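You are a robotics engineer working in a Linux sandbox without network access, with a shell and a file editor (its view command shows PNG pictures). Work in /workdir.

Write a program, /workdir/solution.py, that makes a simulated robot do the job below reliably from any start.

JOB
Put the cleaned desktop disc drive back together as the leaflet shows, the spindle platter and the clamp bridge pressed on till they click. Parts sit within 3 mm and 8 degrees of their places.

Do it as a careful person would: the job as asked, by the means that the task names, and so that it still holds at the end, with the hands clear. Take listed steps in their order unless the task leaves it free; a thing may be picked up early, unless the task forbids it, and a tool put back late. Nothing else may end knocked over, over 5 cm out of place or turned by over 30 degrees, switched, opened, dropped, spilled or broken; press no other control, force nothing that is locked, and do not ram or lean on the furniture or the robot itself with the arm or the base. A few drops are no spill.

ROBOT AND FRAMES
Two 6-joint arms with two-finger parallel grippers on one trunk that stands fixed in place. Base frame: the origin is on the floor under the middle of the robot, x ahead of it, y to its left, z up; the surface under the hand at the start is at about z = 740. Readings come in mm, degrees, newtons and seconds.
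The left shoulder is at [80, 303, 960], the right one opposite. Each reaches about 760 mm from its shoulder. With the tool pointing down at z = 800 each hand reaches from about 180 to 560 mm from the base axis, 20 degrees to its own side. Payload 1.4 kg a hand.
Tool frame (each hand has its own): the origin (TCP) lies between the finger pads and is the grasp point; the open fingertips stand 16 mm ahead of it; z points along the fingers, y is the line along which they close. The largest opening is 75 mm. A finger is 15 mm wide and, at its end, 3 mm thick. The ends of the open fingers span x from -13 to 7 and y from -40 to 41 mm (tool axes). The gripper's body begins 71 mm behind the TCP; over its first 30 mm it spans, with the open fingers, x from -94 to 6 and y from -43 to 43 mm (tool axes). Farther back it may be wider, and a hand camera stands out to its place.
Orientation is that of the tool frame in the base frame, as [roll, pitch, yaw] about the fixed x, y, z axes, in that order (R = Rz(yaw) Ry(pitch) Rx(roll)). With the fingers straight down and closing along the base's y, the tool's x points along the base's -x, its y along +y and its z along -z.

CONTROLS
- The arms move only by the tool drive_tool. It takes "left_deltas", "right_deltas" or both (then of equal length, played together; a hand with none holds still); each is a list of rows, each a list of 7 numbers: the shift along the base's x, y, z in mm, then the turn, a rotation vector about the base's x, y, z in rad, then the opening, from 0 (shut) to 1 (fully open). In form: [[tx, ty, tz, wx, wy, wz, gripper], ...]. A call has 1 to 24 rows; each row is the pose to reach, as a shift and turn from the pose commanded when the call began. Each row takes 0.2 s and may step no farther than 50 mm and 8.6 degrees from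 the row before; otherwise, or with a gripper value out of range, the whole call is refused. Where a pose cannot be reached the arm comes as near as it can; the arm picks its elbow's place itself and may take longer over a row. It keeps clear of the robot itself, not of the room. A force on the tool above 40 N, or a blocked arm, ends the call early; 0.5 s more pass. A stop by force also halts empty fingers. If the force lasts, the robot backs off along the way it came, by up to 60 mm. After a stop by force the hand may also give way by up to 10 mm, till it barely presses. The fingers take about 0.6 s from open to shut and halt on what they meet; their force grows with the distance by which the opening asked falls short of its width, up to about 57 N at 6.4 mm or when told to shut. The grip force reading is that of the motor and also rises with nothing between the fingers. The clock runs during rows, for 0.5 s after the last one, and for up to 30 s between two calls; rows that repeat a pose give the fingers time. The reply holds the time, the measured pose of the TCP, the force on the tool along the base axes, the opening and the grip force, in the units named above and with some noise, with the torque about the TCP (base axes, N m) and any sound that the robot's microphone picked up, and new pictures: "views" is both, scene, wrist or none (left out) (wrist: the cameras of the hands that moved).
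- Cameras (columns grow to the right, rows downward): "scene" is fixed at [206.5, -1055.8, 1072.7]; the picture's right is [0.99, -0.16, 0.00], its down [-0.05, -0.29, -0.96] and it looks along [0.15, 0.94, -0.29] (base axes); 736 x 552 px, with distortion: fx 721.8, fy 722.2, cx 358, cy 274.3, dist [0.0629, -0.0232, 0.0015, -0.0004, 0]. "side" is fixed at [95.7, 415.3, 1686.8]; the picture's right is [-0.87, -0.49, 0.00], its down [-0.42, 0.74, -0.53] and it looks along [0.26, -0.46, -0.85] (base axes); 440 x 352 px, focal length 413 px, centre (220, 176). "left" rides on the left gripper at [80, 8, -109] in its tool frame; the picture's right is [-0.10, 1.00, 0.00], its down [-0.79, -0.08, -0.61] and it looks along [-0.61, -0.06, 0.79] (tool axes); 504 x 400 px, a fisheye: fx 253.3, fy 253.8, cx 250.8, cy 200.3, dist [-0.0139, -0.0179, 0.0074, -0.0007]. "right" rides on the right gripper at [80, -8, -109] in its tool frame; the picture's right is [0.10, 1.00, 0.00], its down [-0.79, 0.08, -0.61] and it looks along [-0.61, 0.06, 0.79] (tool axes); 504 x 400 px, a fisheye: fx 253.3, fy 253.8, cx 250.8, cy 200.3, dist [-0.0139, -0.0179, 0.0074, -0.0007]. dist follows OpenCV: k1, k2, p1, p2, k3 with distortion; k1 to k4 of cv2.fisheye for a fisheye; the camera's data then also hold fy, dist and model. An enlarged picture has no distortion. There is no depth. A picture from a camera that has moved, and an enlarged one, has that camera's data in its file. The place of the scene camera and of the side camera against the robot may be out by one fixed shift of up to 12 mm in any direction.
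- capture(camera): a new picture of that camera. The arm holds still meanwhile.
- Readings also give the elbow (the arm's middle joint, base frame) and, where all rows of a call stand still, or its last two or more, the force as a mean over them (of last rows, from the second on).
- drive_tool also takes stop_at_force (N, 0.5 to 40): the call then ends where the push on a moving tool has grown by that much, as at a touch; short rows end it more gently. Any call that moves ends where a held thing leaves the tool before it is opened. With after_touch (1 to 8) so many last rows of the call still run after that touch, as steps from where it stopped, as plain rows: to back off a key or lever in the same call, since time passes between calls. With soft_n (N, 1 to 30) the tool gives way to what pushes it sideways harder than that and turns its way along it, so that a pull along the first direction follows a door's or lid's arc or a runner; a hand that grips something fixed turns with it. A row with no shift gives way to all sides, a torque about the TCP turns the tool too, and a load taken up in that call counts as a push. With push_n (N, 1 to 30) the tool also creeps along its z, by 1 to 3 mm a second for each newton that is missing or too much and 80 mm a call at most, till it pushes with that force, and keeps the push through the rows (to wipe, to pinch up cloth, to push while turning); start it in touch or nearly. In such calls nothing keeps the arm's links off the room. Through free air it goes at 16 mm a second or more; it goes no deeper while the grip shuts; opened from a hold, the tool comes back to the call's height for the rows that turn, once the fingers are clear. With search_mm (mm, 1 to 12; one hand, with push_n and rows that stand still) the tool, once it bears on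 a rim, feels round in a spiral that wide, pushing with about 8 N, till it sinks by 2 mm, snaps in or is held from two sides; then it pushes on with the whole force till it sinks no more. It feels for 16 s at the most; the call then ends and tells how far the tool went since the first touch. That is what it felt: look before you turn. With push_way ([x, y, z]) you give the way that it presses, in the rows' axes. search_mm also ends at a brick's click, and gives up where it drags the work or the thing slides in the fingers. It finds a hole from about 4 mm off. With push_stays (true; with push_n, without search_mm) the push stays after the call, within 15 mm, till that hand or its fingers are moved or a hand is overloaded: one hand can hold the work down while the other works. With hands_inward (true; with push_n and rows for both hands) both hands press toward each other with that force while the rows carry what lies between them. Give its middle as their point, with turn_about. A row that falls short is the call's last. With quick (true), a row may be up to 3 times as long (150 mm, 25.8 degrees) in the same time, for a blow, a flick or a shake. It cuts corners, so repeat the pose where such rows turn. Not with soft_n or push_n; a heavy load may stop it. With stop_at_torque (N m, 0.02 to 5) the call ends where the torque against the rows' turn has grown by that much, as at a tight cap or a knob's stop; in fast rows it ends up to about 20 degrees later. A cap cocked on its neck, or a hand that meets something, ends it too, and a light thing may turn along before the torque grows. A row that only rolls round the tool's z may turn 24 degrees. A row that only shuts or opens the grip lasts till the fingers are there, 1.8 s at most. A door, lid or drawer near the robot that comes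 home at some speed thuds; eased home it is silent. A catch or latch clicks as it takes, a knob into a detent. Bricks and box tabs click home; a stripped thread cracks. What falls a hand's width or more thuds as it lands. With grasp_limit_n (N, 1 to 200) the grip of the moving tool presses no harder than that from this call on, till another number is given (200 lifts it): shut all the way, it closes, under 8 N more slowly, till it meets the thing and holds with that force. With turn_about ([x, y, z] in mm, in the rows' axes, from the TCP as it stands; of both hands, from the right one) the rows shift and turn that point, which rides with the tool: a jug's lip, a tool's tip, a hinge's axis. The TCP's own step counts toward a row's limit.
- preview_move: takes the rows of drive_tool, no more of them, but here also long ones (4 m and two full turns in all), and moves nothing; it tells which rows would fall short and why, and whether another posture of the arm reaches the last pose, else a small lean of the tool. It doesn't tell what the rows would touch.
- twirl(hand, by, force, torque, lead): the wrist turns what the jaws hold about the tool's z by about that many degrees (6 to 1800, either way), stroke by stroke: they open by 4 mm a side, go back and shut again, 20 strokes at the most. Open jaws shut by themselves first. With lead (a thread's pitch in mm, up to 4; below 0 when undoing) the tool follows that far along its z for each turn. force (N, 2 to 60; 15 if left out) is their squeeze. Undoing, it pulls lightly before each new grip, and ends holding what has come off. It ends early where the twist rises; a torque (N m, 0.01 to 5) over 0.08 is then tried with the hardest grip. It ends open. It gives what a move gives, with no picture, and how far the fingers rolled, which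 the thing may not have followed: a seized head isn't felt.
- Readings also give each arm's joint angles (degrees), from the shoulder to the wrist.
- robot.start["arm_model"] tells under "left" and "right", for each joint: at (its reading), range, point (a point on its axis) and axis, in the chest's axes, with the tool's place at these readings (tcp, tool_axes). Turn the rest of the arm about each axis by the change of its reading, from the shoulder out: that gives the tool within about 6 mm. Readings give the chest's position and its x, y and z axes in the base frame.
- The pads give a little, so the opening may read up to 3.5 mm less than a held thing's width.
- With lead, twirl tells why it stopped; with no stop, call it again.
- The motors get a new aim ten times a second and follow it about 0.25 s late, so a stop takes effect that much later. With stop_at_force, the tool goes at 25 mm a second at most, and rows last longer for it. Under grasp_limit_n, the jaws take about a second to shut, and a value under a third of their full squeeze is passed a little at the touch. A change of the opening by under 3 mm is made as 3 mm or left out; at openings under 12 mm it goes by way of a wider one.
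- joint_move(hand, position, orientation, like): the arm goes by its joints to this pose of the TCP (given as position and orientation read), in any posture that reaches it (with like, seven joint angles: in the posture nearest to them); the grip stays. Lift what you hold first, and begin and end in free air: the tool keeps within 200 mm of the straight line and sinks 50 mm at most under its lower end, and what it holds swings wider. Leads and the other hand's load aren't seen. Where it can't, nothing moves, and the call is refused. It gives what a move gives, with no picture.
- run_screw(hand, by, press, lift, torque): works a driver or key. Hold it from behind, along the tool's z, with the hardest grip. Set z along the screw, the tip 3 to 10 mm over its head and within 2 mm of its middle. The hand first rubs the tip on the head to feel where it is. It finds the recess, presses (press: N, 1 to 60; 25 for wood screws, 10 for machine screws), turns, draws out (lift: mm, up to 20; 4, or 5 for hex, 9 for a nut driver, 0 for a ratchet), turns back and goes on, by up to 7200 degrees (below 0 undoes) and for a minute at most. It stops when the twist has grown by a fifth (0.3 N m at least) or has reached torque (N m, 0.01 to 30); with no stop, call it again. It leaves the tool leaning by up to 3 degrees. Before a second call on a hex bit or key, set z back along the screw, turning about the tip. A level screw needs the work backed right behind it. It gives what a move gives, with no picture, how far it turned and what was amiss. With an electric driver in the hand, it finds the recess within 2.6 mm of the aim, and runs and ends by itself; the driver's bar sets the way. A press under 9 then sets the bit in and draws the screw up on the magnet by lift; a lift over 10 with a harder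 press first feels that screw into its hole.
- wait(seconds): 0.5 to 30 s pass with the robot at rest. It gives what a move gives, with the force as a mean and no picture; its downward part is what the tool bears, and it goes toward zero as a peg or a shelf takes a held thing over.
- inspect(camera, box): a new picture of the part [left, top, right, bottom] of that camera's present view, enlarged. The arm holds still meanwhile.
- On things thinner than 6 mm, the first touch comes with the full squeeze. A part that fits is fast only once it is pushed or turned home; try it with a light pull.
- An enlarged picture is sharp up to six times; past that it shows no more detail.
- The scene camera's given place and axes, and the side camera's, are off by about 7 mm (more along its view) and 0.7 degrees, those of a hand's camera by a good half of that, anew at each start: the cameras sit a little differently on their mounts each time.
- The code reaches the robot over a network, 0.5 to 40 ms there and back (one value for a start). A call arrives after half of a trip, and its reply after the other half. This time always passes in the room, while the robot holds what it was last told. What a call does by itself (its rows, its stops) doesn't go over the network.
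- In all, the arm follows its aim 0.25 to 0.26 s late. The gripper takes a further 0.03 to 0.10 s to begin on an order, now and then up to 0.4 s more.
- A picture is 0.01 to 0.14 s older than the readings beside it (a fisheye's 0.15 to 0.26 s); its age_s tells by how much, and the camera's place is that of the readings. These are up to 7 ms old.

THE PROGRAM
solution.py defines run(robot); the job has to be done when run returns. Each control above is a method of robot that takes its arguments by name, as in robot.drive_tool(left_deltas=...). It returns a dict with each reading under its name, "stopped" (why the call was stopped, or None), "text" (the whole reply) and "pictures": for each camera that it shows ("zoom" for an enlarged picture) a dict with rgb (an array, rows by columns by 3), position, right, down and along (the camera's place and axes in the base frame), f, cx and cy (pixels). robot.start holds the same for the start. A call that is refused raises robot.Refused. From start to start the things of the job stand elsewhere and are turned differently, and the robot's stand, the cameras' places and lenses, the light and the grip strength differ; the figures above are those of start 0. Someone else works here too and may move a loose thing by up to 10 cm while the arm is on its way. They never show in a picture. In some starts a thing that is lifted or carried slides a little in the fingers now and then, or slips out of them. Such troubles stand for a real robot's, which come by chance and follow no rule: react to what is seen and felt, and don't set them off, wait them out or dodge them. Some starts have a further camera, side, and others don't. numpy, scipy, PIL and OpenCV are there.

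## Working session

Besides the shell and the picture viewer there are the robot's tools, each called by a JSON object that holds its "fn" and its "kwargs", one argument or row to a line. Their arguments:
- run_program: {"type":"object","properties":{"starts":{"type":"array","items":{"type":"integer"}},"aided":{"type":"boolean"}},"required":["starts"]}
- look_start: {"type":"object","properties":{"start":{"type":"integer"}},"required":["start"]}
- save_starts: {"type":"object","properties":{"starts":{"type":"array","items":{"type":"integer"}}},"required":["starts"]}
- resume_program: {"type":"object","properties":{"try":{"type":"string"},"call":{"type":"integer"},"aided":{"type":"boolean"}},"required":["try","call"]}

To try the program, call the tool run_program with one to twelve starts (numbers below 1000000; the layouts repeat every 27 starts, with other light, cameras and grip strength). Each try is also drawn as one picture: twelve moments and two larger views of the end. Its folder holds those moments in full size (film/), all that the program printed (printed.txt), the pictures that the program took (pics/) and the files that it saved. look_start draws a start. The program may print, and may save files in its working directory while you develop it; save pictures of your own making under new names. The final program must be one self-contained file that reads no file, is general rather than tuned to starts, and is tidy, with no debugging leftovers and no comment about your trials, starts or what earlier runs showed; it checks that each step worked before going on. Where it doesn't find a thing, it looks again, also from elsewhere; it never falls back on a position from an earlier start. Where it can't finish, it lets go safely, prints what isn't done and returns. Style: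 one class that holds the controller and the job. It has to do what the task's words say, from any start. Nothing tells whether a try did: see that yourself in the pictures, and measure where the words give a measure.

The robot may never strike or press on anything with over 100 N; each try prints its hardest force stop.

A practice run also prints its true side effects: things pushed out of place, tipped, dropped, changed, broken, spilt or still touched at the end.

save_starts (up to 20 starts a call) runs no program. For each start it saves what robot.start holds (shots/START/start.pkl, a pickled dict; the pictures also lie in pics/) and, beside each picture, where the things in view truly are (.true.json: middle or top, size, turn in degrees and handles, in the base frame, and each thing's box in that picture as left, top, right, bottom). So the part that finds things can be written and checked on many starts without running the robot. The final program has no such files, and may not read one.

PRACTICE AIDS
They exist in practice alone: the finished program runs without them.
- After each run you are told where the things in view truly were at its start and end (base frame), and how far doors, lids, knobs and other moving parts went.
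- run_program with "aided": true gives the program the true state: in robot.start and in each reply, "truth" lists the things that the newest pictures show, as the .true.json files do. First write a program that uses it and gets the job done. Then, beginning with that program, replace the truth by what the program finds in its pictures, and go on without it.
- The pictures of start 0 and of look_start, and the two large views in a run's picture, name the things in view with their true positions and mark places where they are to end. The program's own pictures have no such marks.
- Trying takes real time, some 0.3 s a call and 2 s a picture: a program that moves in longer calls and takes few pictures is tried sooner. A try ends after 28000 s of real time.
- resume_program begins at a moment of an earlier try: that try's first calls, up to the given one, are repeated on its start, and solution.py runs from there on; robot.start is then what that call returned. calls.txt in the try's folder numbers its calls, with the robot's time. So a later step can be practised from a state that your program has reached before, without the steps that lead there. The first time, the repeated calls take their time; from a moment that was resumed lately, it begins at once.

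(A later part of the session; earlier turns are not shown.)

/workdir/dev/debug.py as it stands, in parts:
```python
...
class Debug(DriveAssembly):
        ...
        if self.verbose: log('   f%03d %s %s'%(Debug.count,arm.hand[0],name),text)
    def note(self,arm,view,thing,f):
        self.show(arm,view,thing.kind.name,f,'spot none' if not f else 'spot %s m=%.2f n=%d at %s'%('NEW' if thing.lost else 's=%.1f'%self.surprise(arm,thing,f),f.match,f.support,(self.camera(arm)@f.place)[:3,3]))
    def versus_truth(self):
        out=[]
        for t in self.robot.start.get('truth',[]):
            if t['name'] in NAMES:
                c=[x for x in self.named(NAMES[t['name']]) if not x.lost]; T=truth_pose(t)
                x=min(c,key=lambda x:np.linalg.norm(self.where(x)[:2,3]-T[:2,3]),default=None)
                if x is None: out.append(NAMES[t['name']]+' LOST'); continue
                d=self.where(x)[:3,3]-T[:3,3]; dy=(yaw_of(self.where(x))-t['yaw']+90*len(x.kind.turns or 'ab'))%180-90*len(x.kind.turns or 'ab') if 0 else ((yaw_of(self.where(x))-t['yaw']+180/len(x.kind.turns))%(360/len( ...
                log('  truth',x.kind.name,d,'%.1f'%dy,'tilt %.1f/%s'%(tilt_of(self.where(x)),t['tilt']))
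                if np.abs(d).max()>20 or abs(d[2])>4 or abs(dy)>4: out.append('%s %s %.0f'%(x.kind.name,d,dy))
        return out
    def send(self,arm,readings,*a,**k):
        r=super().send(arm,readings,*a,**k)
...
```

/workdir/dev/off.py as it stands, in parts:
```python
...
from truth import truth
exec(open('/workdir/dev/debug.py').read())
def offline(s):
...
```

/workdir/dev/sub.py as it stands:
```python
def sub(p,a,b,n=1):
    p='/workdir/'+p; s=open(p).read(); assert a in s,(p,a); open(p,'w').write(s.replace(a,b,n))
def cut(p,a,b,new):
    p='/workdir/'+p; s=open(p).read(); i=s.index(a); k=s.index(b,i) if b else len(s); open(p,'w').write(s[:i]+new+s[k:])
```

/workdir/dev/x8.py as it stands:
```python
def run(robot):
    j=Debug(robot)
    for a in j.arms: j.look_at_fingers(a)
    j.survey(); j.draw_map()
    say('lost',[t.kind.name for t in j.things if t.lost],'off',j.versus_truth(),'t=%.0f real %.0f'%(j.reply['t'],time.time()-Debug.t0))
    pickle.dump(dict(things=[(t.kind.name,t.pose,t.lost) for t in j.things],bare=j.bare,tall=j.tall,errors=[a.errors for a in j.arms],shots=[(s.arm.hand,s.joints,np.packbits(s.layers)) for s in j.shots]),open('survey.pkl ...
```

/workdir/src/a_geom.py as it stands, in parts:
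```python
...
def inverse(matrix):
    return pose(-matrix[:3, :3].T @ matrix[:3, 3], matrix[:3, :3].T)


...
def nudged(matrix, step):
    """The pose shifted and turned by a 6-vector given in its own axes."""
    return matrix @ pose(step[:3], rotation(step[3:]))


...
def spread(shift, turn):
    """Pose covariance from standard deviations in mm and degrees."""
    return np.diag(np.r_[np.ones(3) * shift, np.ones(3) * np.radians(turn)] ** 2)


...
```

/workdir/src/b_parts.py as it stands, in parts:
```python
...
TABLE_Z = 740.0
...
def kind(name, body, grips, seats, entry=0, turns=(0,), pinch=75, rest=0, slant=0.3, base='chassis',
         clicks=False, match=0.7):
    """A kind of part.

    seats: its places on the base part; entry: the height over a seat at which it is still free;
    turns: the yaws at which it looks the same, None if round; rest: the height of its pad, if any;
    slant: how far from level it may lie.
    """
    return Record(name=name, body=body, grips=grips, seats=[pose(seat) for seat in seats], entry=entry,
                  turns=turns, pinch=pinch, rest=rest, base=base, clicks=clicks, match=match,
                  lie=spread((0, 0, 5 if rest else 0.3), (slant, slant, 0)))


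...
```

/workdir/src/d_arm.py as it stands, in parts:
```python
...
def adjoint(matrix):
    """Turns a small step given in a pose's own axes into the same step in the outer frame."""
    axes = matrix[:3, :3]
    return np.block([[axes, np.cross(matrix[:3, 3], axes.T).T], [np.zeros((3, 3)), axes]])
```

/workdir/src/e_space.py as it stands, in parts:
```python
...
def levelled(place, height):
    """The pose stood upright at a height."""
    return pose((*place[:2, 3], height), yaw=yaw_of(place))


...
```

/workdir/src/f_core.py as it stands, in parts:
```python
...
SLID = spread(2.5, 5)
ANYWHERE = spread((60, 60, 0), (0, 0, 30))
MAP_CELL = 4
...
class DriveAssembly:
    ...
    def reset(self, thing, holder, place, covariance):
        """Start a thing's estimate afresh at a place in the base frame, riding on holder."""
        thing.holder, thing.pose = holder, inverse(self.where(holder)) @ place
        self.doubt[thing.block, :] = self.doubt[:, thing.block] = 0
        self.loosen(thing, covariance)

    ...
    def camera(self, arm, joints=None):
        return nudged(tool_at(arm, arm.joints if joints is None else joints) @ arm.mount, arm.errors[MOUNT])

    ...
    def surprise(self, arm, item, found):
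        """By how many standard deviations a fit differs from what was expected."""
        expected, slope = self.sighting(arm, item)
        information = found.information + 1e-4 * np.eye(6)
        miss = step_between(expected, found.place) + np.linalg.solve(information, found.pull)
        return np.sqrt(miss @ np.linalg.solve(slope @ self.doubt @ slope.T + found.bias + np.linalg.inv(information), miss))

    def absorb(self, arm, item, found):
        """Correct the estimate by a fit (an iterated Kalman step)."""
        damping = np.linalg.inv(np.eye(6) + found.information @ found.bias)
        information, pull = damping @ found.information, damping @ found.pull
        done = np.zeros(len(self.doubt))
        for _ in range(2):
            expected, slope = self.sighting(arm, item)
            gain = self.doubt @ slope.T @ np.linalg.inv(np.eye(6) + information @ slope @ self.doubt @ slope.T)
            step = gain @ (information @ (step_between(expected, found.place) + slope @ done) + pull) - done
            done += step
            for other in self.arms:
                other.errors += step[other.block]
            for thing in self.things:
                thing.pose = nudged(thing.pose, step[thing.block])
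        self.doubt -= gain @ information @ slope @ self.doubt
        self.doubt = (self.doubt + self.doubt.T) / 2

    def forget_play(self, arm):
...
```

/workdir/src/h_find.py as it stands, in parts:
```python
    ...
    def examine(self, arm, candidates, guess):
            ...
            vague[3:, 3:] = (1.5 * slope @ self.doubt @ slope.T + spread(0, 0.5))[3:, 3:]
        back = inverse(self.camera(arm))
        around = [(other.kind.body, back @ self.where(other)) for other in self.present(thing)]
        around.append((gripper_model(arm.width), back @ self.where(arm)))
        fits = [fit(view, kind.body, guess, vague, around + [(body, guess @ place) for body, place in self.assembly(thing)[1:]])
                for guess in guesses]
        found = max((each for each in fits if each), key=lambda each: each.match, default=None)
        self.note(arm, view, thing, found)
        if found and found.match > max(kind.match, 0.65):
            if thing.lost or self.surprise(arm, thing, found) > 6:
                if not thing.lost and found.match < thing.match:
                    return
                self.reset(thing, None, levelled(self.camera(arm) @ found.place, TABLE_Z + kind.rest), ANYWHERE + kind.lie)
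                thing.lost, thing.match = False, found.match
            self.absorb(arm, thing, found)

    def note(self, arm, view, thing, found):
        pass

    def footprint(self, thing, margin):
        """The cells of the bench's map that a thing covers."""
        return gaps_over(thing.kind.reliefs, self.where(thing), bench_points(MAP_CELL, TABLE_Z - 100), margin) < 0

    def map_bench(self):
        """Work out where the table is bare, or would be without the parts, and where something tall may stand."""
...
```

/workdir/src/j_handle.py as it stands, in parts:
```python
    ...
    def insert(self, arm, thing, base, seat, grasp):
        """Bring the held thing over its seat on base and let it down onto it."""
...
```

{"fn": "run_program", "kwargs": {
  "starts": [2,3,4,5,6,7,8,9,10,11,12,13],
  "aided": true
}}

```text
start 2: the program ran to its end; ended at 57 s after 103 calls; force stops 0; side effects: none; picture: runs/021_start2/film.png
truly, at the start (base frame, mm): drive chassis middle [517.0, -28.0, 762.0], turned -1.0 degrees; controller board middle [618.0, -300.0, 753.0], turned -82.0 degrees; rubber damper middle [290.0, -219.0, 744.0], turned 95.0 degrees; rubber damper middle [444.0, -290.0, 744.0], turned 43.0 degrees; rubber damper middle [357.0, -270.0, 744.0], turned -159.0 degrees; rubber damper middle [655.0, -246.0, 744.0], turned -172.0 degrees; motor deck middle [316.0, -34.0, 748.0], turned 83.0 degrees; laser pickup middle [399.0, -201.0, 745.0], turned -74.0 degrees; large gear middle [329.0, -453.0, 747.0], turned 16.0 degrees; small gear middle [493.0, -321.0, 747.0], turned -143.0 degrees; medium gear middle [468.0, -159.0, 747.0], turned 115.0 degrees; disc loader middle [465.0, 193.0, 756.0], turned -80.0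 degrees; clamp disc middle [310.0, 60.0, 746.0], turned -104.0 degrees; spindle platter middle [532.0, -467.0, 745.0], turned -29.0 degrees; clamp bridge middle [481.0, 372.0, 753.0], turned -13.0 degrees; antistatic pad middle [543.0, -185.0, 745.0], turned -90.0 degrees
truly, at the end (base frame, mm): drive chassis middle [517.0, -28.0, 762.0], turned -1.0 degrees; controller board middle [618.0, -300.0, 753.0], turned -82.0 degrees; rubber damper middle [290.0, -219.0, 744.0], turned 95.0 degrees; rubber damper middle [444.0, -290.0, 744.0], turned 43.0 degrees; rubber damper middle [357.0, -270.0, 744.0], turned -159.0 degrees; rubber damper middle [655.0, -246.0, 744.0], turned -172.0 degrees; motor deck middle [316.0, -34.0, 748.0], turned 83.0 degrees; laser pickup middle [399.0, -201.0, 745.0], turned -74.0 degrees; large gear middle [329.0, -453.0, 747.0], turned 16.0 degrees; small gear middle [493.0, -321.0, 747.0], turned -143.0 degrees; medium gear middle [468.0, -159.0, 747.0], turned 115.0 degrees; disc loader middle [465.0, 193.0, 756.0], turned -80.0 degrees; clamp disc middle [310.0, 60.0, 746.0], turned -104.0 degrees; spindle platter middle [532.0, -467.0, 745.0], turned -29.0 degrees; clamp bridge middle [481.0, 372.0, 753.0], turned -13.0 degrees; antistatic pad middle [481.0, 372.0, 744.0], turned -103.0 degrees
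lost [] off [] t=53 real 178

start 3: the program ran to its end; ended at 58 s after 72 calls; force stops 0; side effects: none; picture: runs/021_start3/film.png
truly, at the start (base frame, mm): drive chassis middle [464.0, 74.0, 762.0], turned -95.0 degrees; controller board middle [551.0, -214.0, 753.0], turned -77.0 degrees; rubber damper middle [579.0, 74.0, 744.0], turned -55.0 degrees; rubber damper middle [456.0, -291.0, 744.0], turned 45.0 degrees; rubber damper middle [302.0, 74.0, 744.0], turned -43.0 degrees; rubber damper middle [543.0, -397.0, 744.0], turned -41.0 degrees; motor deck middle [385.0, -384.0, 748.0], turned 142.0 degrees; laser pickup middle [388.0, -225.0, 745.0], turned 97.0 degrees; large gear middle [531.0, -62.0, 747.0], turned 45.0 degrees; small gear middle [320.0, -120.0, 747.0], turned 47.0 degrees; medium gear middle [470.0, -231.0, 747.0], turned 41.0 degrees; disc loader middle [484.0, 280.0, 756.0], turned -86.0 degrees; clamp disc middle [312.0, 306.0, 746.0], turned -67.0 degrees; spindle platter middle [648.0, -289.0, 745.0], turned 32.0 degrees; clamp bridge middle [501.0, 413.0, 753.0], turned -7.0 degrees; antistatic pad middle [551.0, -214.0, 744.0], turned -77.0 degrees
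truly, at the end (base frame, mm): drive chassis middle [464.0, 74.0, 762.0], turned -95.0 degrees; controller board middle [551.0, -214.0, 753.0], turned -77.0 degrees; rubber damper middle [456.0, -291.0, 744.0], turned 45.0 degrees; rubber damper middle [302.0, 74.0, 744.0], turned -43.0 degrees; rubber damper middle [543.0, -397.0, 744.0], turned -41.0 degrees; motor deck middle [385.0, -384.0, 748.0], turned 142.0 degrees; laser pickup middle [388.0, -225.0, 745.0], turned 97.0 degrees; large gear middle [531.0, -62.0, 747.0], turned 45.0 degrees; small gear middle [320.0, -120.0, 747.0], turned 47.0 degrees; medium gear middle [470.0, -231.0, 747.0], turned 41.0 degrees; disc loader middle [484.0, 280.0, 756.0], turned -86.0 degrees; clamp disc middle [312.0, 306.0, 746.0], turned -67.0 degrees; spindle platter middle [648.0, -289.0, 745.0], turned 32.0 degrees; clamp bridge middle [501.0, 413.0, 753.0], turned -7.0 degrees; antistatic pad middle [501.0, 413.0, 744.0], turned -97.0 degrees; antistatic pad middle [488.0, 280.0, 747.0], turned -86.0 degrees
lost [] off ['chassis [22.7 21.2 -0.1] 4', 'board [42.2 27.3 -0.2] 4', 'damper [21.8 29.1 -0.1] 0', 'damper [-20.9   4.    0. ] 0', 'damper [22.   9.5 -0.1] 0', 'damper [-39.2 127.7   0.2] 0', 'deck [54.7 16.5  0.3] 4', 'pickup [43.7 15.7 -0. ] 4', 'white gear [30.9 26.5  0.1] 0', 'red gear [36.4 11.3  0.1] 0', 'yellow gear [43.3 22.3 -0.1] 0', 'platter [47.6 33.8 -0. ] 0', 'bridge [ 0.3 23.1 -2.7] 4'] t=54 real 164

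start 4: the program ran to its end; ended at 55 s after 90 calls; force stops 0; side effects: none; picture: runs/021_start4/film.png
truly, at the start (base frame, mm): drive chassis middle [423.0, 60.0, 762.0], turned 121.0 degrees; controller board middle [556.0, -219.0, 753.0], turned -112.0 degrees; rubber damper middle [397.0, 306.0, 744.0], turned 60.0 degrees; rubber damper middle [656.0, -299.0, 744.0], turned -87.0 degrees; rubber damper middle [646.0, 142.0, 744.0], turned -144.0 degrees; rubber damper middle [350.0, -222.0, 744.0], turned 103.0 degrees; motor deck middle [627.0, 34.0, 748.0], turned 141.0 degrees; laser pickup middle [475.0, -94.0, 745.0], turned -123.0 degrees; large gear middle [440.0, -222.0, 747.0], turned -14.0 degrees; small gear middle [678.0, -76.0, 747.0], turned -124.0 degrees; medium gear middle [353.0, -129.0, 747.0], turned -52.0 degrees; disc loader middle [537.0, 305.0, 756.0], turned -102.0 degrees; clamp disc middle [421.0, 452.0, 746.0], turned -97.0 degrees; spindle platter middle [423.0, -327.0, 745.0], turned 92.0 degrees; clamp bridge middle [546.0, 439.0, 753.0], turned -3.0 degrees; flat return box left lid wing middle [411.0, -647.0, 741.0], turned to 0.0 degrees (shut 90.0, open 0.0)
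truly, at the end (base frame, mm): drive chassis middle [423.0, 60.0, 762.0], turned 121.0 degrees; controller board middle [556.0, -219.0, 753.0], turned -112.0 degrees; rubber damper middle [397.0, 306.0, 744.0], turned 60.0 degrees; rubber damper middle [656.0, -299.0, 744.0], turned -87.0 degrees; rubber damper middle [350.0, -222.0, 744.0], turned 103.0 degrees; motor deck middle [627.0, 34.0, 748.0], turned 141.0 degrees; laser pickup middle [475.0, -94.0, 745.0], turned -123.0 degrees; large gear middle [440.0, -222.0, 747.0], turned -14.0 degrees; small gear middle [678.0, -76.0, 747.0], turned -124.0 degrees; medium gear middle [353.0, -129.0, 747.0], turned -52.0 degrees; disc loader middle [537.0, 305.0, 756.0], turned -102.0 degrees; clamp disc middle [421.0, 452.0, 746.0], turned -97.0 degrees; spindle platter middle [423.0, -327.0, 745.0], turned 92.0 degrees; clamp bridge middle [546.0, 439.0, 753.0], turned -3.0 degrees; flat return box lid flap middle [518.0, -557.0, 741.0], turned to 0.0 degrees (shut 90.0, open 0.0); flat return box left lid wing middle [411.0, -647.0, 741.0], turned to 0.0 degrees (shut 90.0, open 0.0)
truly, parts that move: flat return box left lid wing turns from 90 (shut) to 0 (open) degrees: 0 at the start, 0 to 0 on the way, 0 at the end; flat return box lid flap turns from 90 (shut) to 0 (open) degrees: 0 at the start, 0 to 0 on the way, 0 at the end
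lost [] off [] t=52 real 178

start 5: the program ran to its end; ended at 59 s after 95 calls; force stops 0; side effects: none; picture: runs/021_start5/film.png
truly, at the start (base frame, mm): drive chassis middle [486.0, 135.0, 762.0], turned 94.0 degrees; controller board middle [498.0, -215.0, 753.0], turned -90.0 degrees; rubber damper middle [428.0, -235.0, 744.0], turned 154.0 degrees; rubber damper middle [391.0, 14.0, 744.0], turned -122.0 degrees; rubber damper middle [243.0, 182.0, 744.0], turned -2.0 degrees; rubber damper middle [299.0, 97.0, 744.0], turned 73.0 degrees; motor deck middle [503.0, -107.0, 758.0], turned -24.0 degrees; laser pickup middle [496.0, -349.0, 745.0], turned 13.0 degrees; large gear middle [391.0, -335.0, 747.0], turned -100.0 degrees; small gear middle [246.0, -79.0, 747.0], turned -91.0 degrees; medium gear middle [333.0, -211.0, 747.0], turned 144.0 degrees; disc loader middle [421.0, 304.0, 756.0], turned -96.0 degrees; clamp disc middle [337.0, -10.0, 746.0], turned 15.0 degrees; spindle platter middle [277.0, -26.0, 745.0], turned 143.0 degrees; clamp bridge middle [403.0, 475.0, 753.0], turned -24.0 degrees; antistatic pad middle [527.0, -85.0, 745.0], turned -101.0 degrees
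truly, at the end (base frame, mm): drive chassis middle [486.0, 135.0, 762.0], turned 94.0 degrees; controller board middle [498.0, -215.0, 753.0], turned -90.0 degrees; rubber damper middle [428.0, -235.0, 744.0], turned 154.0 degrees; rubber damper middle [391.0, 14.0, 744.0], turned -122.0 degrees; rubber damper middle [243.0, 182.0, 744.0], turned -2.0 degrees; rubber damper middle [299.0, 97.0, 744.0], turned 73.0 degrees; motor deck middle [503.0, -107.0, 758.0], turned -24.0 degrees; laser pickup middle [496.0, -349.0, 745.0], turned 13.0 degrees; large gear middle [391.0, -335.0, 747.0], turned -100.0 degrees; small gear middle [246.0, -79.0, 747.0], turned -91.0 degrees; medium gear middle [333.0, -211.0, 747.0], turned 144.0 degrees; disc loader middle [421.0, 304.0, 756.0], turned -96.0 degrees; clamp disc middle [337.0, -10.0, 746.0], turned 15.0 degrees; spindle platter middle [277.0, -26.0, 745.0], turned 143.0 degrees; clamp bridge middle [403.0, 475.0, 753.0], turned -24.0 degrees; antistatic pad middle [403.0, 475.0, 744.0], turned -114.0 degrees
truly, parts that move: flat return box lid flap turns from 90 (shut) to 0 (open) degrees: 0 at the start, 0 to 0 on the way, 0 at the end
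lost [] off [] t=55 real 180

start 6: the program ran to its end; ended at 61 s after 102 calls; force stops 0; side effects: none; picture: runs/021_start6/film.png
truly, at the start (base frame, mm): drive chassis middle [482.0, -40.0, 762.0], turned -97.0 degrees; controller board middle [553.0, -331.0, 753.0], turned -88.0 degrees; rubber damper middle [653.0, -182.0, 744.0], turned 145.0 degrees; rubber damper middle [686.0, -234.0, 744.0], turned 166.0 degrees; rubber damper middle [412.0, -215.0, 744.0], turned -22.0 degrees; rubber damper middle [769.0, -236.0, 744.0], turned 58.0 degrees; motor deck middle [468.0, -479.0, 748.0], turned -162.0 degrees; laser pickup middle [335.0, -180.0, 745.0], turned 90.0 degrees; large gear middle [672.0, -8.0, 747.0], turned -4.0 degrees; small gear middle [502.0, -184.0, 747.0], turned 26.0 degrees; medium gear middle [379.0, -319.0, 747.0], turned 93.0 degrees; disc loader middle [571.0, 147.0, 756.0], turned -72.0 degrees; clamp disc middle [343.0, -51.0, 746.0], turned 124.0 degrees; spindle platter middle [687.0, -417.0, 745.0], turned -99.0 degrees; clamp bridge middle [664.0, 284.0, 753.0], turned -3.0 degrees; antistatic pad middle [553.0, -331.0, 744.0], turned -88.0 degrees
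truly, at the end (base frame, mm): drive chassis middle [482.0, -40.0, 762.0], turned -97.0 degrees; controller board middle [553.0, -331.0, 753.0], turned -88.0 degrees; rubber damper middle [653.0, -182.0, 744.0], turned 145.0 degrees; rubber damper middle [686.0, -234.0, 744.0], turned 166.0 degrees; rubber damper middle [412.0, -215.0, 744.0], turned -22.0 degrees; rubber damper middle [769.0, -236.0, 744.0], turned 58.0 degrees; motor deck middle [468.0, -479.0, 748.0], turned -162.0 degrees; laser pickup middle [335.0, -180.0, 745.0], turned 90.0 degrees; large gear middle [672.0, -8.0, 747.0], turned -4.0 degrees; small gear middle [502.0, -184.0, 747.0], turned 26.0 degrees; medium gear middle [379.0, -319.0, 747.0], turned 93.0 degrees; disc loader middle [571.0, 147.0, 756.0], turned -72.0 degrees; clamp disc middle [343.0, -51.0, 746.0], turned 124.0 degrees; spindle platter middle [687.0, -417.0, 745.0], turned -99.0 degrees; clamp bridge middle [664.0, 284.0, 753.0], turned -3.0 degrees; antistatic pad middle [553.0, -331.0, 744.0], turned -88.0 degrees
lost [] off ['chassis [-21.3  -1.    0.2] 0', 'damper [-20.2  -0.1  -0.1] 0', 'damper [-20.1  -0.3   0. ] 0', 'damper [-20.4  -2.2  -0. ] 0', 'damper [-20.    0.1   0.1] 0', 'pickup [-20.9  -2.6   0.5] 1', 'white gear [-21.1  -0.1  -0.2] 0', 'red gear [-20.3  -1.1  -0. ] 0', 'yellow gear [-20.4  -2.6  -0.1] 0', 'loader [-22.5  -0.1   0.7] 1', 'clamp [-21.8  -1.9  -0.2] 0', 'bridge [-11.2  -6.7 -12.1] 2'] t=57 real 187

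start 7: the program ran to its end; ended at 58 s after 89 calls; force stops 0; side effects: none; picture: runs/021_start7/film.png
truly, at the start (base frame, mm): drive chassis middle [532.0, -9.0, 762.0], turned 171.0 degrees; controller board middle [414.0, -244.0, 753.0], turned -61.0 degrees; rubber damper middle [293.0, -141.0, 744.0], turned 59.0 degrees; rubber damper middle [435.0, -447.0, 744.0], turned -11.0 degrees; rubber damper middle [271.0, -98.0, 744.0], turned -87.0 degrees; rubber damper middle [640.0, -333.0, 744.0], turned 50.0 degrees; motor deck middle [405.0, -358.0, 748.0], turned -166.0 degrees; laser pickup middle [309.0, -371.0, 745.0], turned 3.0 degrees; large gear middle [400.0, -19.0, 747.0], turned -33.0 degrees; small gear middle [384.0, -75.0, 747.0], turned 21.0 degrees; medium gear middle [315.0, -89.0, 747.0], turned -166.0 degrees; disc loader middle [425.0, 204.0, 756.0], turned -78.0 degrees; clamp disc middle [274.0, 215.0, 746.0], turned 46.0 degrees; spindle platter middle [463.0, -148.0, 745.0], turned -101.0 degrees; clamp bridge middle [603.0, 351.0, 753.0], turned -6.0 degrees; antistatic pad middle [429.0, 205.0, 747.0], turned -78.0 degrees
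truly, at the end (base frame, mm): drive chassis middle [532.0, -9.0, 762.0], turned 171.0 degrees; controller board middle [414.0, -244.0, 753.0], turned -61.0 degrees; rubber damper middle [293.0, -141.0, 744.0], turned 59.0 degrees; rubber damper middle [435.0, -447.0, 744.0], turned -11.0 degrees; rubber damper middle [271.0, -98.0, 744.0], turned -87.0 degrees; rubber damper middle [640.0, -333.0, 744.0], turned 50.0 degrees; motor deck middle [405.0, -358.0, 748.0], turned -166.0 degrees; laser pickup middle [309.0, -371.0, 745.0], turned 3.0 degrees; large gear middle [400.0, -19.0, 747.0], turned -33.0 degrees; small gear middle [384.0, -75.0, 747.0], turned 21.0 degrees; medium gear middle [315.0, -89.0, 747.0], turned -166.0 degrees; disc loader middle [425.0, 204.0, 756.0], turned -78.0 degrees; clamp disc middle [274.0, 215.0, 746.0], turned 46.0 degrees; spindle platter middle [463.0, -148.0, 745.0], turned -101.0 degrees; clamp bridge middle [603.0, 351.0, 753.0], turned -6.0 degrees; antistatic pad middle [414.0, -244.0, 744.0], turned -61.0 degrees
lost [] off [] t=54 real 170

start 8: the program ran to its end; ended at 105 s after 186 calls; force stops 0; side effects: none; picture: runs/021_start8/film.png
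truly, at the start (base frame, mm): drive chassis middle [298.0, 176.0, 762.0], turned 1.0 degrees; controller board middle [469.0, -81.0, 753.0], turned -62.0 degrees; rubber damper middle [422.0, -6.0, 744.0], turned -173.0 degrees; rubber damper middle [406.0, 152.0, 744.0], turned -103.0 degrees; rubber damper middle [471.0, -171.0, 744.0], turned 173.0 degrees; rubber damper middle [603.0, -74.0, 744.0], turned 129.0 degrees; motor deck middle [322.0, -251.0, 756.0], turned 84.0 degrees; large gear middle [299.0, -73.0, 747.0], turned -39.0 degrees; small gear middle [593.0, 62.0, 747.0], turned 100.0 degrees; medium gear middle [547.0, 198.0, 747.0], turned -129.0 degrees; disc loader middle [351.0, 389.0, 756.0], turned -76.0 degrees; clamp disc middle [382.0, 605.0, 746.0], turned 127.0 degrees; spindle platter middle [504.0, 100.0, 745.0], turned 140.0 degrees; clamp bridge middle [418.0, 542.0, 753.0], turned -2.0 degrees; antistatic pad middle [354.0, 390.0, 747.0], turned -76.0 degrees; flat return box lid flap middle [418.0, -457.0, 741.0], turned to 0.0 degrees (shut 90.0, open 0.0)
truly, at the end (base frame, mm): drive chassis middle [298.0, 176.0, 762.0], turned 1.0 degrees; controller board middle [469.0, -81.0, 753.0], turned -62.0 degrees; rubber damper middle [422.0, -6.0, 744.0], turned -173.0 degrees; rubber damper middle [406.0, 152.0, 744.0], turned -103.0 degrees; rubber damper middle [471.0, -171.0, 744.0], turned 173.0 degrees; rubber damper middle [603.0, -74.0, 744.0], turned 129.0 degrees; motor deck middle [322.0, -251.0, 756.0], turned 84.0 degrees; large gear middle [299.0, -73.0, 747.0], turned -39.0 degrees; small gear middle [593.0, 62.0, 747.0], turned 100.0 degrees; medium gear middle [547.0, 198.0, 747.0], turned -129.0 degrees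; disc loader middle [351.0, 389.0, 756.0], turned -76.0 degrees; clamp disc middle [382.0, 605.0, 746.0], turned 127.0 degrees; spindle platter middle [504.0, 100.0, 745.0], turned 140.0 degrees; clamp bridge middle [418.0, 542.0, 753.0], turned -2.0 degrees; antistatic pad middle [354.0, 390.0, 747.0], turned -76.0 degrees; flat return box left lid wing middle [311.0, -547.0, 741.0], turned to 0.0 degrees (shut 90.0, open 0.0)
truly, parts that move: flat return box lid flap turns from 90 (shut) to 0 (open) degrees: 0 at the start, 0 to 0 on the way, 0 at the end; flat return box left lid wing turns from 90 (shut) to 0 (open) degrees: 0 at the start, 0 to 0 on the way, 0 at the end
lost ['pickup'] off [] t=102 real 277

start 9: the program ran to its end; ended at 60 s after 99 calls; force stops 0; side effects: none; picture: runs/021_start9/film.png
truly, at the start (base frame, mm): drive chassis middle [469.0, 102.0, 762.0], turned -82.0 degrees; controller board middle [645.0, -193.0, 753.0], turned -72.0 degrees; rubber damper middle [629.0, 65.0, 744.0], turned 111.0 degrees; rubber damper middle [633.0, -271.0, 744.0], turned -171.0 degrees; rubber damper middle [637.0, 28.0, 744.0], turned -38.0 degrees; rubber damper middle [332.0, -175.0, 744.0], turned -149.0 degrees; motor deck middle [389.0, -70.0, 748.0], turned 136.0 degrees; laser pickup middle [348.0, -243.0, 745.0], turned -90.0 degrees; large gear middle [561.0, 242.0, 747.0], turned 167.0 degrees; small gear middle [547.0, -251.0, 747.0], turned -157.0 degrees; medium gear middle [528.0, -183.0, 747.0], turned -126.0 degrees; disc loader middle [416.0, 298.0, 756.0], turned -90.0 degrees; clamp disc middle [311.0, 95.0, 746.0], turned 57.0 degrees; spindle platter middle [438.0, -198.0, 745.0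], turned 176.0 degrees; clamp bridge middle [483.0, 479.0, 753.0], turned 27.0 degrees; antistatic pad middle [420.0, 298.0, 747.0], turned -90.0 degrees
truly, at the end (base frame, mm): drive chassis middle [469.0, 102.0, 762.0], turned -82.0 degrees; controller board middle [645.0, -193.0, 753.0], turned -72.0 degrees; rubber damper middle [629.0, 65.0, 744.0], turned 111.0 degrees; rubber damper middle [633.0, -271.0, 744.0], turned -171.0 degrees; rubber damper middle [637.0, 28.0, 744.0], turned -38.0 degrees; rubber damper middle [332.0, -175.0, 744.0], turned -149.0 degrees; motor deck middle [389.0, -70.0, 748.0], turned 136.0 degrees; laser pickup middle [348.0, -243.0, 745.0], turned -90.0 degrees; large gear middle [561.0, 242.0, 747.0], turned 167.0 degrees; small gear middle [547.0, -251.0, 747.0], turned -157.0 degrees; medium gear middle [528.0, -183.0, 747.0], turned -126.0 degrees; disc loader middle [416.0, 298.0, 756.0], turned -90.0 degrees; clamp disc middle [311.0, 95.0, 746.0], turned 57.0 degrees; spindle platter middle [438.0, -198.0, 745.0], turned 176.0 degrees; clamp bridge middle [483.0, 479.0, 753.0], turned 27.0 degrees; antistatic pad middle [420.0, 298.0, 747.0], turned -90.0 degrees
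lost [] off [] t=56 real 186

start 10: the program ran to its end; ended at 111 s after 195 calls; force stops 0; side effects: none; picture: runs/021_start10/film.png
truly, at the start (base frame, mm): drive chassis middle [557.0, -45.0, 762.0], turned 1.0 degrees; controller board middle [704.0, -209.0, 753.0], turned -87.0 degrees; rubber damper middle [377.0, -257.0, 744.0], turned -177.0 degrees; rubber damper middle [533.0, -381.0, 744.0], turned 112.0 degrees; rubber damper middle [472.0, -271.0, 744.0], turned -8.0 degrees; rubber damper middle [528.0, -291.0, 744.0], turned -102.0 degrees; motor deck middle [432.0, -353.0, 756.0], turned -76.0 degrees; laser pickup middle [444.0, -329.0, 745.0], turned 144.0 degrees; large gear middle [687.0, 38.0, 747.0], turned -9.0 degrees; small gear middle [488.0, -233.0, 747.0], turned 169.0 degrees; medium gear middle [361.0, -45.0, 747.0], turned 34.0 degrees; disc loader middle [502.0, 185.0, 756.0], turned -83.0 degrees; clamp disc middle [368.0, 162.0, 746.0], turned 71.0 degrees; spindle platter middle [391.0, -183.0, 745.0], turned -135.0 degrees; clamp bridge middle [547.0, 366.0, 753.0], turned 21.0 degrees; antistatic pad middle [547.0, 366.0, 744.0], turned -69.0 degrees
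truly, at the end (base frame, mm): drive chassis middle [557.0, -45.0, 762.0], turned 1.0 degrees; controller board middle [704.0, -209.0, 753.0], turned -87.0 degrees; rubber damper middle [377.0, -257.0, 744.0], turned -177.0 degrees; rubber damper middle [533.0, -381.0, 744.0], turned 112.0 degrees; rubber damper middle [472.0, -271.0, 744.0], turned -8.0 degrees; rubber damper middle [528.0, -291.0, 744.0], turned -102.0 degrees; motor deck middle [432.0, -353.0, 756.0], turned -76.0 degrees; laser pickup middle [444.0, -329.0, 745.0], turned 144.0 degrees; large gear middle [687.0, 38.0, 747.0], turned -9.0 degrees; small gear middle [488.0, -233.0, 747.0], turned 169.0 degrees; medium gear middle [361.0, -45.0, 747.0], turned 34.0 degrees; disc loader middle [502.0, 185.0, 756.0], turned -83.0 degrees; clamp disc middle [368.0, 162.0, 746.0], turned 71.0 degrees; spindle platter middle [391.0, -183.0, 745.0], turned -135.0 degrees; clamp bridge middle [547.0, 366.0, 753.0], turned 21.0 degrees; flat return box lid flap middle [518.0, -657.0, 741.0], turned to 0.0 degrees (shut 90.0, open 0.0)
truly, parts that move: flat return box lid flap turns from 90 (shut) to 0 (open) degrees: 0 at the start, 0 to 0 on the way, 0 at the end
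lost ['pickup'] off ['pickup LOST'] t=108 real 275

start 11: the program ran to its end; ended at 55 s after 101 calls; force stops 0; side effects: none; picture: runs/021_start11/film.png
truly, at the start (base frame, mm): drive chassis middle [622.0, 77.0, 762.0], turned -100.0 degrees; controller board middle [671.0, -299.0, 753.0], turned -102.0 degrees; rubber damper middle [656.0, -75.0, 744.0], turned -40.0 degrees; rubber damper middle [381.0, -24.0, 744.0], turned -68.0 degrees; rubber damper middle [525.0, -273.0, 745.0], turned 46.0 degrees; rubber damper middle [384.0, -247.0, 744.0], turned 7.0 degrees; motor deck middle [496.0, -221.0, 753.0], turned 53.0 degrees; laser pickup middle [629.0, -379.0, 745.0], turned 70.0 degrees; large gear middle [534.0, -73.0, 747.0], turned 67.0 degrees; small gear middle [432.0, -346.0, 747.0], turned 156.0 degrees; medium gear middle [470.0, -43.0, 747.0], turned 124.0 degrees; disc loader middle [578.0, 265.0, 756.0], turned -98.0 degrees; clamp disc middle [478.0, 117.0, 746.0], turned -72.0 degrees; spindle platter middle [422.0, 15.0, 745.0], turned 101.0 degrees; clamp bridge middle [580.0, 399.0, 753.0], turned -13.0 degrees; antistatic pad middle [582.0, 265.0, 747.0], turned -98.0 degrees
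truly, at the end (base frame, mm): drive chassis middle [622.0, 77.0, 762.0], turned -100.0 degrees; controller board middle [671.0, -299.0, 753.0], turned -102.0 degrees; rubber damper middle [656.0, -75.0, 744.0], turned -40.0 degrees; rubber damper middle [381.0, -24.0, 744.0], turned -68.0 degrees; rubber damper middle [525.0, -273.0, 745.0], turned 46.0 degrees; rubber damper middle [384.0, -247.0, 744.0], turned 7.0 degrees; motor deck middle [496.0, -221.0, 753.0], turned 53.0 degrees; laser pickup middle [629.0, -379.0, 745.0], turned 70.0 degrees; large gear middle [534.0, -73.0, 747.0], turned 67.0 degrees; small gear middle [432.0, -346.0, 747.0], turned 156.0 degrees; medium gear middle [470.0, -43.0, 747.0], turned 124.0 degrees; disc loader middle [578.0, 265.0, 756.0], turned -98.0 degrees; clamp disc middle [478.0, 117.0, 746.0], turned -72.0 degrees; spindle platter middle [422.0, 15.0, 745.0], turned 101.0 degrees; clamp bridge middle [580.0, 399.0, 753.0], turned -13.0 degrees; antistatic pad middle [580.0, 399.0, 744.0], turned -103.0 degrees
truly, parts that move: flat return box lid flap turns from 90 (shut) to 0 (open) degrees: 0 at the start, 0 to 0 on the way, 0 at the end
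lost [] off [] t=52 real 174

start 12: the program ran to its end; ended at 55 s after 78 calls; force stops 0; side effects: none; picture: runs/021_start12/film.png
truly, at the start (base frame, mm): drive chassis middle [503.0, -100.0, 762.0], turned -92.0 degrees; controller board middle [627.0, -314.0, 753.0], turned -93.0 degrees; rubber damper middle [464.0, -401.0, 744.0], turned 28.0 degrees; rubber damper middle [623.0, -190.0, 744.0], turned 57.0 degrees; rubber damper middle [618.0, -240.0, 744.0], turned -133.0 degrees; rubber damper middle [313.0, -371.0, 744.0], turned 28.0 degrees; motor deck middle [507.0, -274.0, 758.0], turned 106.0 degrees; laser pickup middle [384.0, -538.0, 745.0], turned -40.0 degrees; large gear middle [350.0, -299.0, 747.0], turned -123.0 degrees; small gear middle [567.0, -502.0, 747.0], turned -166.0 degrees; medium gear middle [287.0, -196.0, 747.0], turned 168.0 degrees; disc loader middle [352.0, 93.0, 746.0], turned 178.0 degrees; clamp disc middle [373.0, -37.0, 746.0], turned 55.0 degrees; spindle platter middle [365.0, -442.0, 745.0], turned -119.0 degrees; clamp bridge middle [438.0, 275.0, 753.0], turned -8.0 degrees; antistatic pad middle [493.0, 100.0, 747.0], turned -90.0 degrees
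truly, at the end (base frame, mm): drive chassis middle [503.0, -100.0, 762.0], turned -92.0 degrees; controller board middle [627.0, -314.0, 753.0], turned -93.0 degrees; rubber damper middle [464.0, -401.0, 744.0], turned 28.0 degrees; rubber damper middle [313.0, -371.0, 744.0], turned 28.0 degrees; motor deck middle [507.0, -274.0, 758.0], turned 106.0 degrees; laser pickup middle [384.0, -538.0, 745.0], turned -40.0 degrees; large gear middle [350.0, -299.0, 747.0], turned -123.0 degrees; small gear middle [567.0, -502.0, 747.0], turned -166.0 degrees; medium gear middle [287.0, -196.0, 747.0], turned 168.0 degrees; disc loader middle [352.0, 93.0, 746.0], turned 178.0 degrees; clamp disc middle [373.0, -37.0, 746.0], turned 55.0 degrees; spindle platter middle [365.0, -442.0, 745.0], turned -119.0 degrees; clamp bridge middle [438.0, 275.0, 753.0], turned -8.0 degrees; antistatic pad middle [498.0, -294.0, 745.0], turned -105.0 degrees; antistatic pad middle [438.0, 275.0, 744.0], turned -98.0 degrees; antistatic pad middle [627.0, -314.0, 744.0], turned -93.0 degrees
lost [] off ['chassis [-36.8 -15.2   0.1] -2', 'board [-48.4 -20.3  -0.6] -3', 'damper [-52.2 -12.9   0. ] 0', 'damper [-41.6 -21.   -0.3] 0', 'damper [-36.6  29.   -0.3] 0', 'damper [-50.1  -6.1  -0. ] 0', 'deck [-44.3 -16.6  -1.2] -3', 'pickup [-58.   -9.2  -0. ] -2', 'white gear [-46.7  -7.9   0. ] 0', 'red gear [-58.4 -17.2  -0. ] 0', 'yellow gear [-41.3  -5.8  -0. ] 0', 'loader [-36.2  13.1   5.6] 0', 'clamp [-33.1  -8.9   0.3] 0', 'platter [-53.3  -8.   -0. ] 0', 'bridge [-14.7 -19.9 -10.5] -1'] t=52 real 159

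start 13: the program ran to its end; ended at 56 s after 102 calls; force stops 0; side effects: none; picture: runs/021_start13/film.png
truly, at the start (base frame, mm): drive chassis middle [654.0, -20.0, 762.0], turned -169.0 degrees; controller board middle [622.0, -357.0, 753.0], turned -100.0 degrees; rubber damper middle [569.0, -245.0, 744.0], turned -177.0 degrees; rubber damper middle [527.0, -352.0, 744.0], turned -81.0 degrees; rubber damper middle [487.0, -406.0, 744.0], turned 27.0 degrees; rubber damper middle [510.0, -486.0, 744.0], turned 112.0 degrees; motor deck middle [480.0, -208.0, 748.0], turned 168.0 degrees; laser pickup middle [556.0, -403.0, 745.0], turned 77.0 degrees; large gear middle [467.0, -98.0, 747.0], turned -60.0 degrees; small gear middle [574.0, -203.0, 747.0], turned -32.0 degrees; medium gear middle [605.0, -434.0, 747.0], turned -103.0 degrees; disc loader middle [435.0, 61.0, 746.0], turned 170.0 degrees; clamp disc middle [465.0, 241.0, 746.0], turned 128.0 degrees; spindle platter middle [395.0, -424.0, 745.0], turned 59.0 degrees; clamp bridge middle [513.0, 314.0, 753.0], turned 5.0 degrees; antistatic pad middle [643.0, -235.0, 745.0], turned -90.0 degrees
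truly, at the end (base frame, mm): drive chassis middle [654.0, -20.0, 762.0], turned -169.0 degrees; controller board middle [622.0, -357.0, 753.0], turned -100.0 degrees; rubber damper middle [569.0, -245.0, 744.0], turned -177.0 degrees; rubber damper middle [527.0, -352.0, 744.0], turned -81.0 degrees; rubber damper middle [487.0, -406.0, 744.0], turned 27.0 degrees; rubber damper middle [510.0, -486.0, 744.0], turned 112.0 degrees; motor deck middle [480.0, -208.0, 748.0], turned 168.0 degrees; laser pickup middle [556.0, -403.0, 745.0], turned 77.0 degrees; large gear middle [467.0, -98.0, 747.0], turned -60.0 degrees; small gear middle [574.0, -203.0, 747.0], turned -32.0 degrees; medium gear middle [605.0, -434.0, 747.0], turned -103.0 degrees; disc loader middle [435.0, 61.0, 746.0], turned 170.0 degrees; clamp disc middle [465.0, 241.0, 746.0], turned 128.0 degrees; spindle platter middle [395.0, -424.0, 745.0], turned 59.0 degrees; clamp bridge middle [513.0, 314.0, 753.0], turned 5.0 degrees; antistatic pad middle [513.0, 314.0, 744.0], turned -85.0 degrees
lost [] off ['chassis [-24.4  -4.2  -0. ] -1', 'board [-29.7  -4.7  -0.3] -0', 'damper [-28.1  -3.8  -0.1] 0', 'damper [-29.1  -2.8  -0.1] 0', 'damper [-29.8  -2.2   0. ] 0', 'damper [-31.8  -3.2  -0. ] 0', 'deck [-27.1  -1.6   0.4] -1', 'pickup [-29.8  -3.2   0.5] -1', 'white gear [-25.9  -2.    0.1] 0', 'red gear [-27.   -3.3  -0.1] 0', 'yellow gear [-30.2  -4.8  -0.2] 0', 'loader [-23.8  -0.7   0.2] -1', 'clamp [-20.4  -1.2   0.1] 0', 'platter [-30.7  -0.9  -0. ] 0', 'bridge [-14.9  -5.   -7.5] -0'] t=53 real 175
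```

```bash
free -m | head -2
```

```text
               total        used        free      shared  buff/cache   available
Mem:            3984         370        3101          13         748        3614
```

```bash
cd /workdir; for s in 12 3; do grep -v truth runs/021_start$s/log.txt | grep -v "m=0.[0-5]" | cut -c4-80 | head -42; echo; done
```

```text
f001 l fingers m=0.90 n=120 s=1.5 [ 2.  -4.9 -2.8] [ 0.2 -0.2 -0.3]
f002 r fingers m=0.84 n=119 s=2.2 [-6.4  1.6  1.9] [ 0.1 -1.  -0. ]
f003 l chassis spot NEW m=0.94 n=716 at [ 475.5 -109.8  733.4]
f004 l loader spot NEW m=0.90 n=426 at [353.4  92.9 737.7]
f005 l bridge spot NEW m=0.79 n=296 at [461.  265.1 745.9]
f006 l deck spot NEW m=0.93 n=216 at [ 463.1 -287.5  749.7]
f007 l board spot NEW m=0.93 n=144 at [ 577.  -340.5  747. ]
f010 l white gear spot NEW m=0.90 n=56 at [ 304.  -295.9  738.8]
f011 l yellow gear spot NEW m=0.85 n=53 at [ 253.4 -192.4  734.6]
f012 l clamp spot NEW m=0.97 n=157 at [357.5 -37.2 741.5]
f015 l damper spot NEW m=0.94 n=31 at [ 407.4 -413.6  736.2]
f016 l damper spot NEW m=0.97 n=32 at [ 578.2 -267.7  739.3]
f017 l damper spot s=2.9 m=0.97 n=31 at [ 573.4 -261.2  744.5]
f018 l damper spot NEW m=0.98 n=24 at [ 584.6 -216.3  737.8]
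f019 l fingers m=0.98 n=116 s=0.8 [ 0.1 -0.1 -0. ] [-0.1 -0.1 -0.2]
f020 l bridge spot s=4.4 m=0.79 n=171 at [460.5 304.7 756.3]
f021 l deck spot s=1.6 m=0.95 n=125 at [ 465.1 -289.9  747.1]
f022 l board spot s=1.0 m=0.91 n=114 at [ 578.1 -339.8  744.5]
f025 l damper spot s=1.4 m=0.96 n=31 at [ 574.6 -266.2  736.8]
f026 l damper spot s=0.5 m=0.97 n=31 at [ 580.3 -212.8  739.9]
f027 l fingers m=0.97 n=121 s=0.5 [ 0.  -0.1 -0.1] [-0.  -0.1 -0.1]
f028 l bridge spot s=10.4 m=0.80 n=179 at [417.7 255.7 748.7]
f032 l fingers m=0.98 n=121 s=0.5 [ 0. -0. -0.] [-0.1 -0.1 -0.1]
f033 l loader spot s=3.6 m=0.92 n=113 at [313.5  78.  735.5]
f034 l bridge spot s=10.6 m=0.82 n=316 at [424.4 251.9 739.3]
f037 l clamp spot s=1.7 m=0.98 n=43 at [339.  -42.  745.8]
f040 l fingers m=0.88 n=121 s=1.8 [ 0.1 -0.2  0. ] [-0.2  0.1 -0.4]
f041 r chassis spot s=5.1 m=0.95 n=1203 at [498.2 -90.4 739.3]
f042 r loader spot s=1.6 m=0.91 n=283 at [326.5  83.3 739.1]
f044 r pickup spot NEW m=0.92 n=53 at [ 324.1 -554.5  738. ]
f045 r white gear spot s=1.5 m=0.89 n=157 at [ 301.6 -306.4  745.7]
f046 r yellow gear spot s=3.7 m=0.63 n=143 at [ 246.9 -204.1  735.2]
f047 r clamp spot s=3.3 m=0.98 n=200 at [341.6 -47.3 741.5]
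f048 r platter spot NEW m=1.00 n=56 at [ 311.8 -454.9  737.2]
f049 r red gear spot NEW m=0.80 n=57 at [ 514.  -529.6  732.7]
f050 r damper spot NEW m=0.95 n=35 at [ 262.8 -379.2  739.9]
f051 r damper spot s=4.5 m=0.97 n=64 at [ 578.5 -213.7  741.9]
f052 r damper spot s=1.6 m=0.95 n=39 at [ 409.2 -411.   744. ]
f053 r fingers m=0.97 n=108 s=1.4 [-0.1 -0.1  0.3] [-0.1 -0.3 -0.1]
f054 r fingers m=0.99 n=125 s=0.5 [ 0.  -0.  -0.1] [-0.1 -0.1 -0. ]
f055 r chassis spot s=6.1 m=0.92 n=441 at [485.7 -80.7 751.1]
f056 r damper spot s=3.4 m=0.95 n=51 at [ 594.3 -227.   747.3]

f001 l fingers m=0.99 n=121 s=1.1 [-2.2 -1.1  1.6] [-0.4 -0.3  0. ]
f002 r fingers m=0.97 n=118 s=1.6 [-0.4  3.   4.4] [ 0.5  0.4 -0.1]
f003 l chassis spot NEW m=0.97 n=1153 at [471.   83.5 741.5]
f004 l loader spot NEW m=0.83 n=322 at [459.9 296.  747.3]
f005 l bridge spot NEW m=0.66 n=222 at [455.2 418.6 759.1]
f007 l deck spot NEW m=0.98 n=185 at [ 446.1 -375.2  740.4]
f008 l board spot NEW m=0.87 n=221 at [ 590.2 -186.9  748.6]
f009 l pickup spot NEW m=0.95 n=97 at [ 430.5 -219.9  738.9]
f012 l yellow gear spot NEW m=0.86 n=91 at [ 511.1 -212.9  740. ]
f013 l clamp spot NEW m=0.98 n=117 at [287.3 300.6 738.9]
f014 l red gear spot NEW m=0.91 n=78 at [ 348.7 -122.1  739.6]
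f015 l damper spot NEW m=0.94 n=71 at [305.3  68.8 740.9]
f016 l damper spot NEW m=0.97 n=31 at [ 504.6 -272.8  741.1]
f017 l damper spot s=3.2 m=0.97 n=31 at [ 501.7 -267.8  744.8]
f018 l damper spot NEW m=1.00 n=30 at [580.1 107.1 739.5]
f019 l fingers m=0.97 n=105 s=0.6 [-0.  -0.   0.1] [-0.1 -0.2 -0. ]
f020 l bridge spot NEW m=0.86 n=116 at [468.5 404.7 736.4]
f021 l board spot s=2.8 m=0.94 n=163 at [ 590.9 -203.4  763.5]
f022 l white gear spot NEW m=0.90 n=123 at [560.7 -36.7 739.1]
f023 l yellow gear spot s=0.9 m=0.88 n=55 at [ 514.5 -212.3  738. ]
f024 l platter spot NEW m=0.98 n=53 at [ 698.  -257.7  738.3]
f025 l damper spot s=0.6 m=0.98 n=61 at [597.9 103.2 739.8]
f026 l damper spot s=2.2 m=0.92 n=24 at [ 504.2 -272.3  739.3]
f027 l damper spot s=0.4 m=0.91 n=24 at [ 505.5 -274.6  737.4]
f028 l fingers m=0.98 n=125 s=0.4 [ 0.  -0.  -0.1] [-0.1  0.1 -0. ]
f029 l chassis spot s=1.8 m=0.95 n=472 at [488.8  99.5 739.7]
f030 l loader spot s=1.8 m=0.81 n=274 at [489.5 302.1 747.8]
f031 l bridge spot s=2.4 m=0.96 n=302 at [500.  435.2 744.3]
f032 l white gear spot s=1.0 m=0.92 n=48 at [562.3 -37.4 738.9]
f033 l damper spot s=1.2 m=0.99 n=25 at [599.8 103.1 739.6]
f034 l fingers m=0.99 n=125 s=0.2 [ 0. -0. -0.] [-0. -0. -0.]
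f035 l chassis spot s=3.5 m=0.95 n=756 at [487.6 104.2 735.1]
f036 l loader spot s=1.9 m=0.86 n=408 at [490.9 303.1 748.1]
f037 l bridge spot s=3.1 m=0.98 n=477 at [503.7 435.6 744.9]
f038 l white gear spot s=0.6 m=0.94 n=76 at [565.  -39.7 737.3]
f039 l clamp spot s=1.5 m=0.99 n=174 at [319.6 314.7 738.6]
f040 l red gear spot s=1.0 m=0.92 n=48 at [ 356.8 -112.9  738.1]
f041 l damper spot s=0.8 m=0.94 n=31 at [323.5  85.9 742.2]
f042 l fingers m=0.98 n=123 s=0.3 [0. 0. 0.] [0.  0.  0.1]
f043 r chassis spot s=7.8 m=0.93 n=715 at [475.   88.9 752.7]
f044 r loader spot s=7.4 m=0.89 n=213 at [495.2 291.9 770.2]
f045 r deck spot s=6.8 m=0.98 n=232 at [ 370.1 -382.7  734.4]
```

```bash
cd /workdir; export OMP_NUM_THREADS=1 OPENBLAS_NUM_THREADS=1; python3 - <<'E'
import sys; sys.path.insert(0,'dev')
from sub import *
sub('src/f_core.py',"ANYWHERE = spread((60, 60, 0), (0, 0, 30))","ANYWHERE = spread((500, 500, 0), (0, 0, 90))")
sub('src/f_core.py',"""        self.doubt = (self.doubt + self.doubt.T) / 2
""","""        carry = np.eye(len(done))
        for thing in self.things:
            if thing.holder is None:
                carry[np.ix_(thing.block, thing.block)] = adjoint(inverse(nudged(np.eye(4), done[thing.block])))
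        self.doubt = carry @ (self.doubt + self.doubt.T) @ carry.T / 2
""")
cut('src/h_find.py',"        if found and found.match > max(","    def note(",'''        if found and found.match > max(kind.match, 0.65):
            self.enter(arm, thing, found)

    def enter(self, arm, thing, found):
        """Take a fit from afar into the estimate; if it contradicts a poorer one, it replaces that."""
        sight, poor = np.r_[inverse(found.place)[:3, 3], 0, 0, 0], 1 + 3 * (found.match < 0.9) * (thing.kind.slant > 1)
        found.bias = found.bias + poor ** 2 * (spread(0.5, 0.7) + 0.007 ** 2 * np.outer(sight, sight))
        if thing.lost or self.surprise(arm, thing, found) > 7:
            if not thing.lost and found.match < thing.match:
                return
            self.reset(thing, None, levelled(self.camera(arm) @ found.place, TABLE_Z + thing.kind.rest),
                       ANYWHERE + thing.kind.lie)
            thing.lost, thing.match = False, found.match
        self.absorb(arm, thing, found)

''')
sub('src/b_parts.py',"rest=rest, base","rest=rest, slant=slant, base")
sub('dev/debug.py',"    def versus_truth(self):",'''    entries=[]
    def enter(self,arm,thing,f):
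        Debug.entries.append((arm.hand,arm.joints,self.things.index(thing),dict(place=f.place,information=f.information,pull=f.pull,bias=f.bias,match=f.match))); super().enter(arm,thing,f)
    def absorb(self,arm,item,f):
        if item is arm: Debug.entries.append((arm.hand,arm.joints,-1,dict(place=f.place,information=f.information,pull=f.pull,bias=f.bias,match=f.match)))
        super().absorb(arm,item,f)
    def versus_truth(self):''')
sub('dev/x8.py',"bare=j.bare","entries=Debug.entries,start={k:v for k,v in robot.start.items()},bare=j.bare")
sub('dev/debug.py',"        return out\n","        return out[:3]\n")
E
python3 dev/build.py debug x8
```

```text
1542 lines
```

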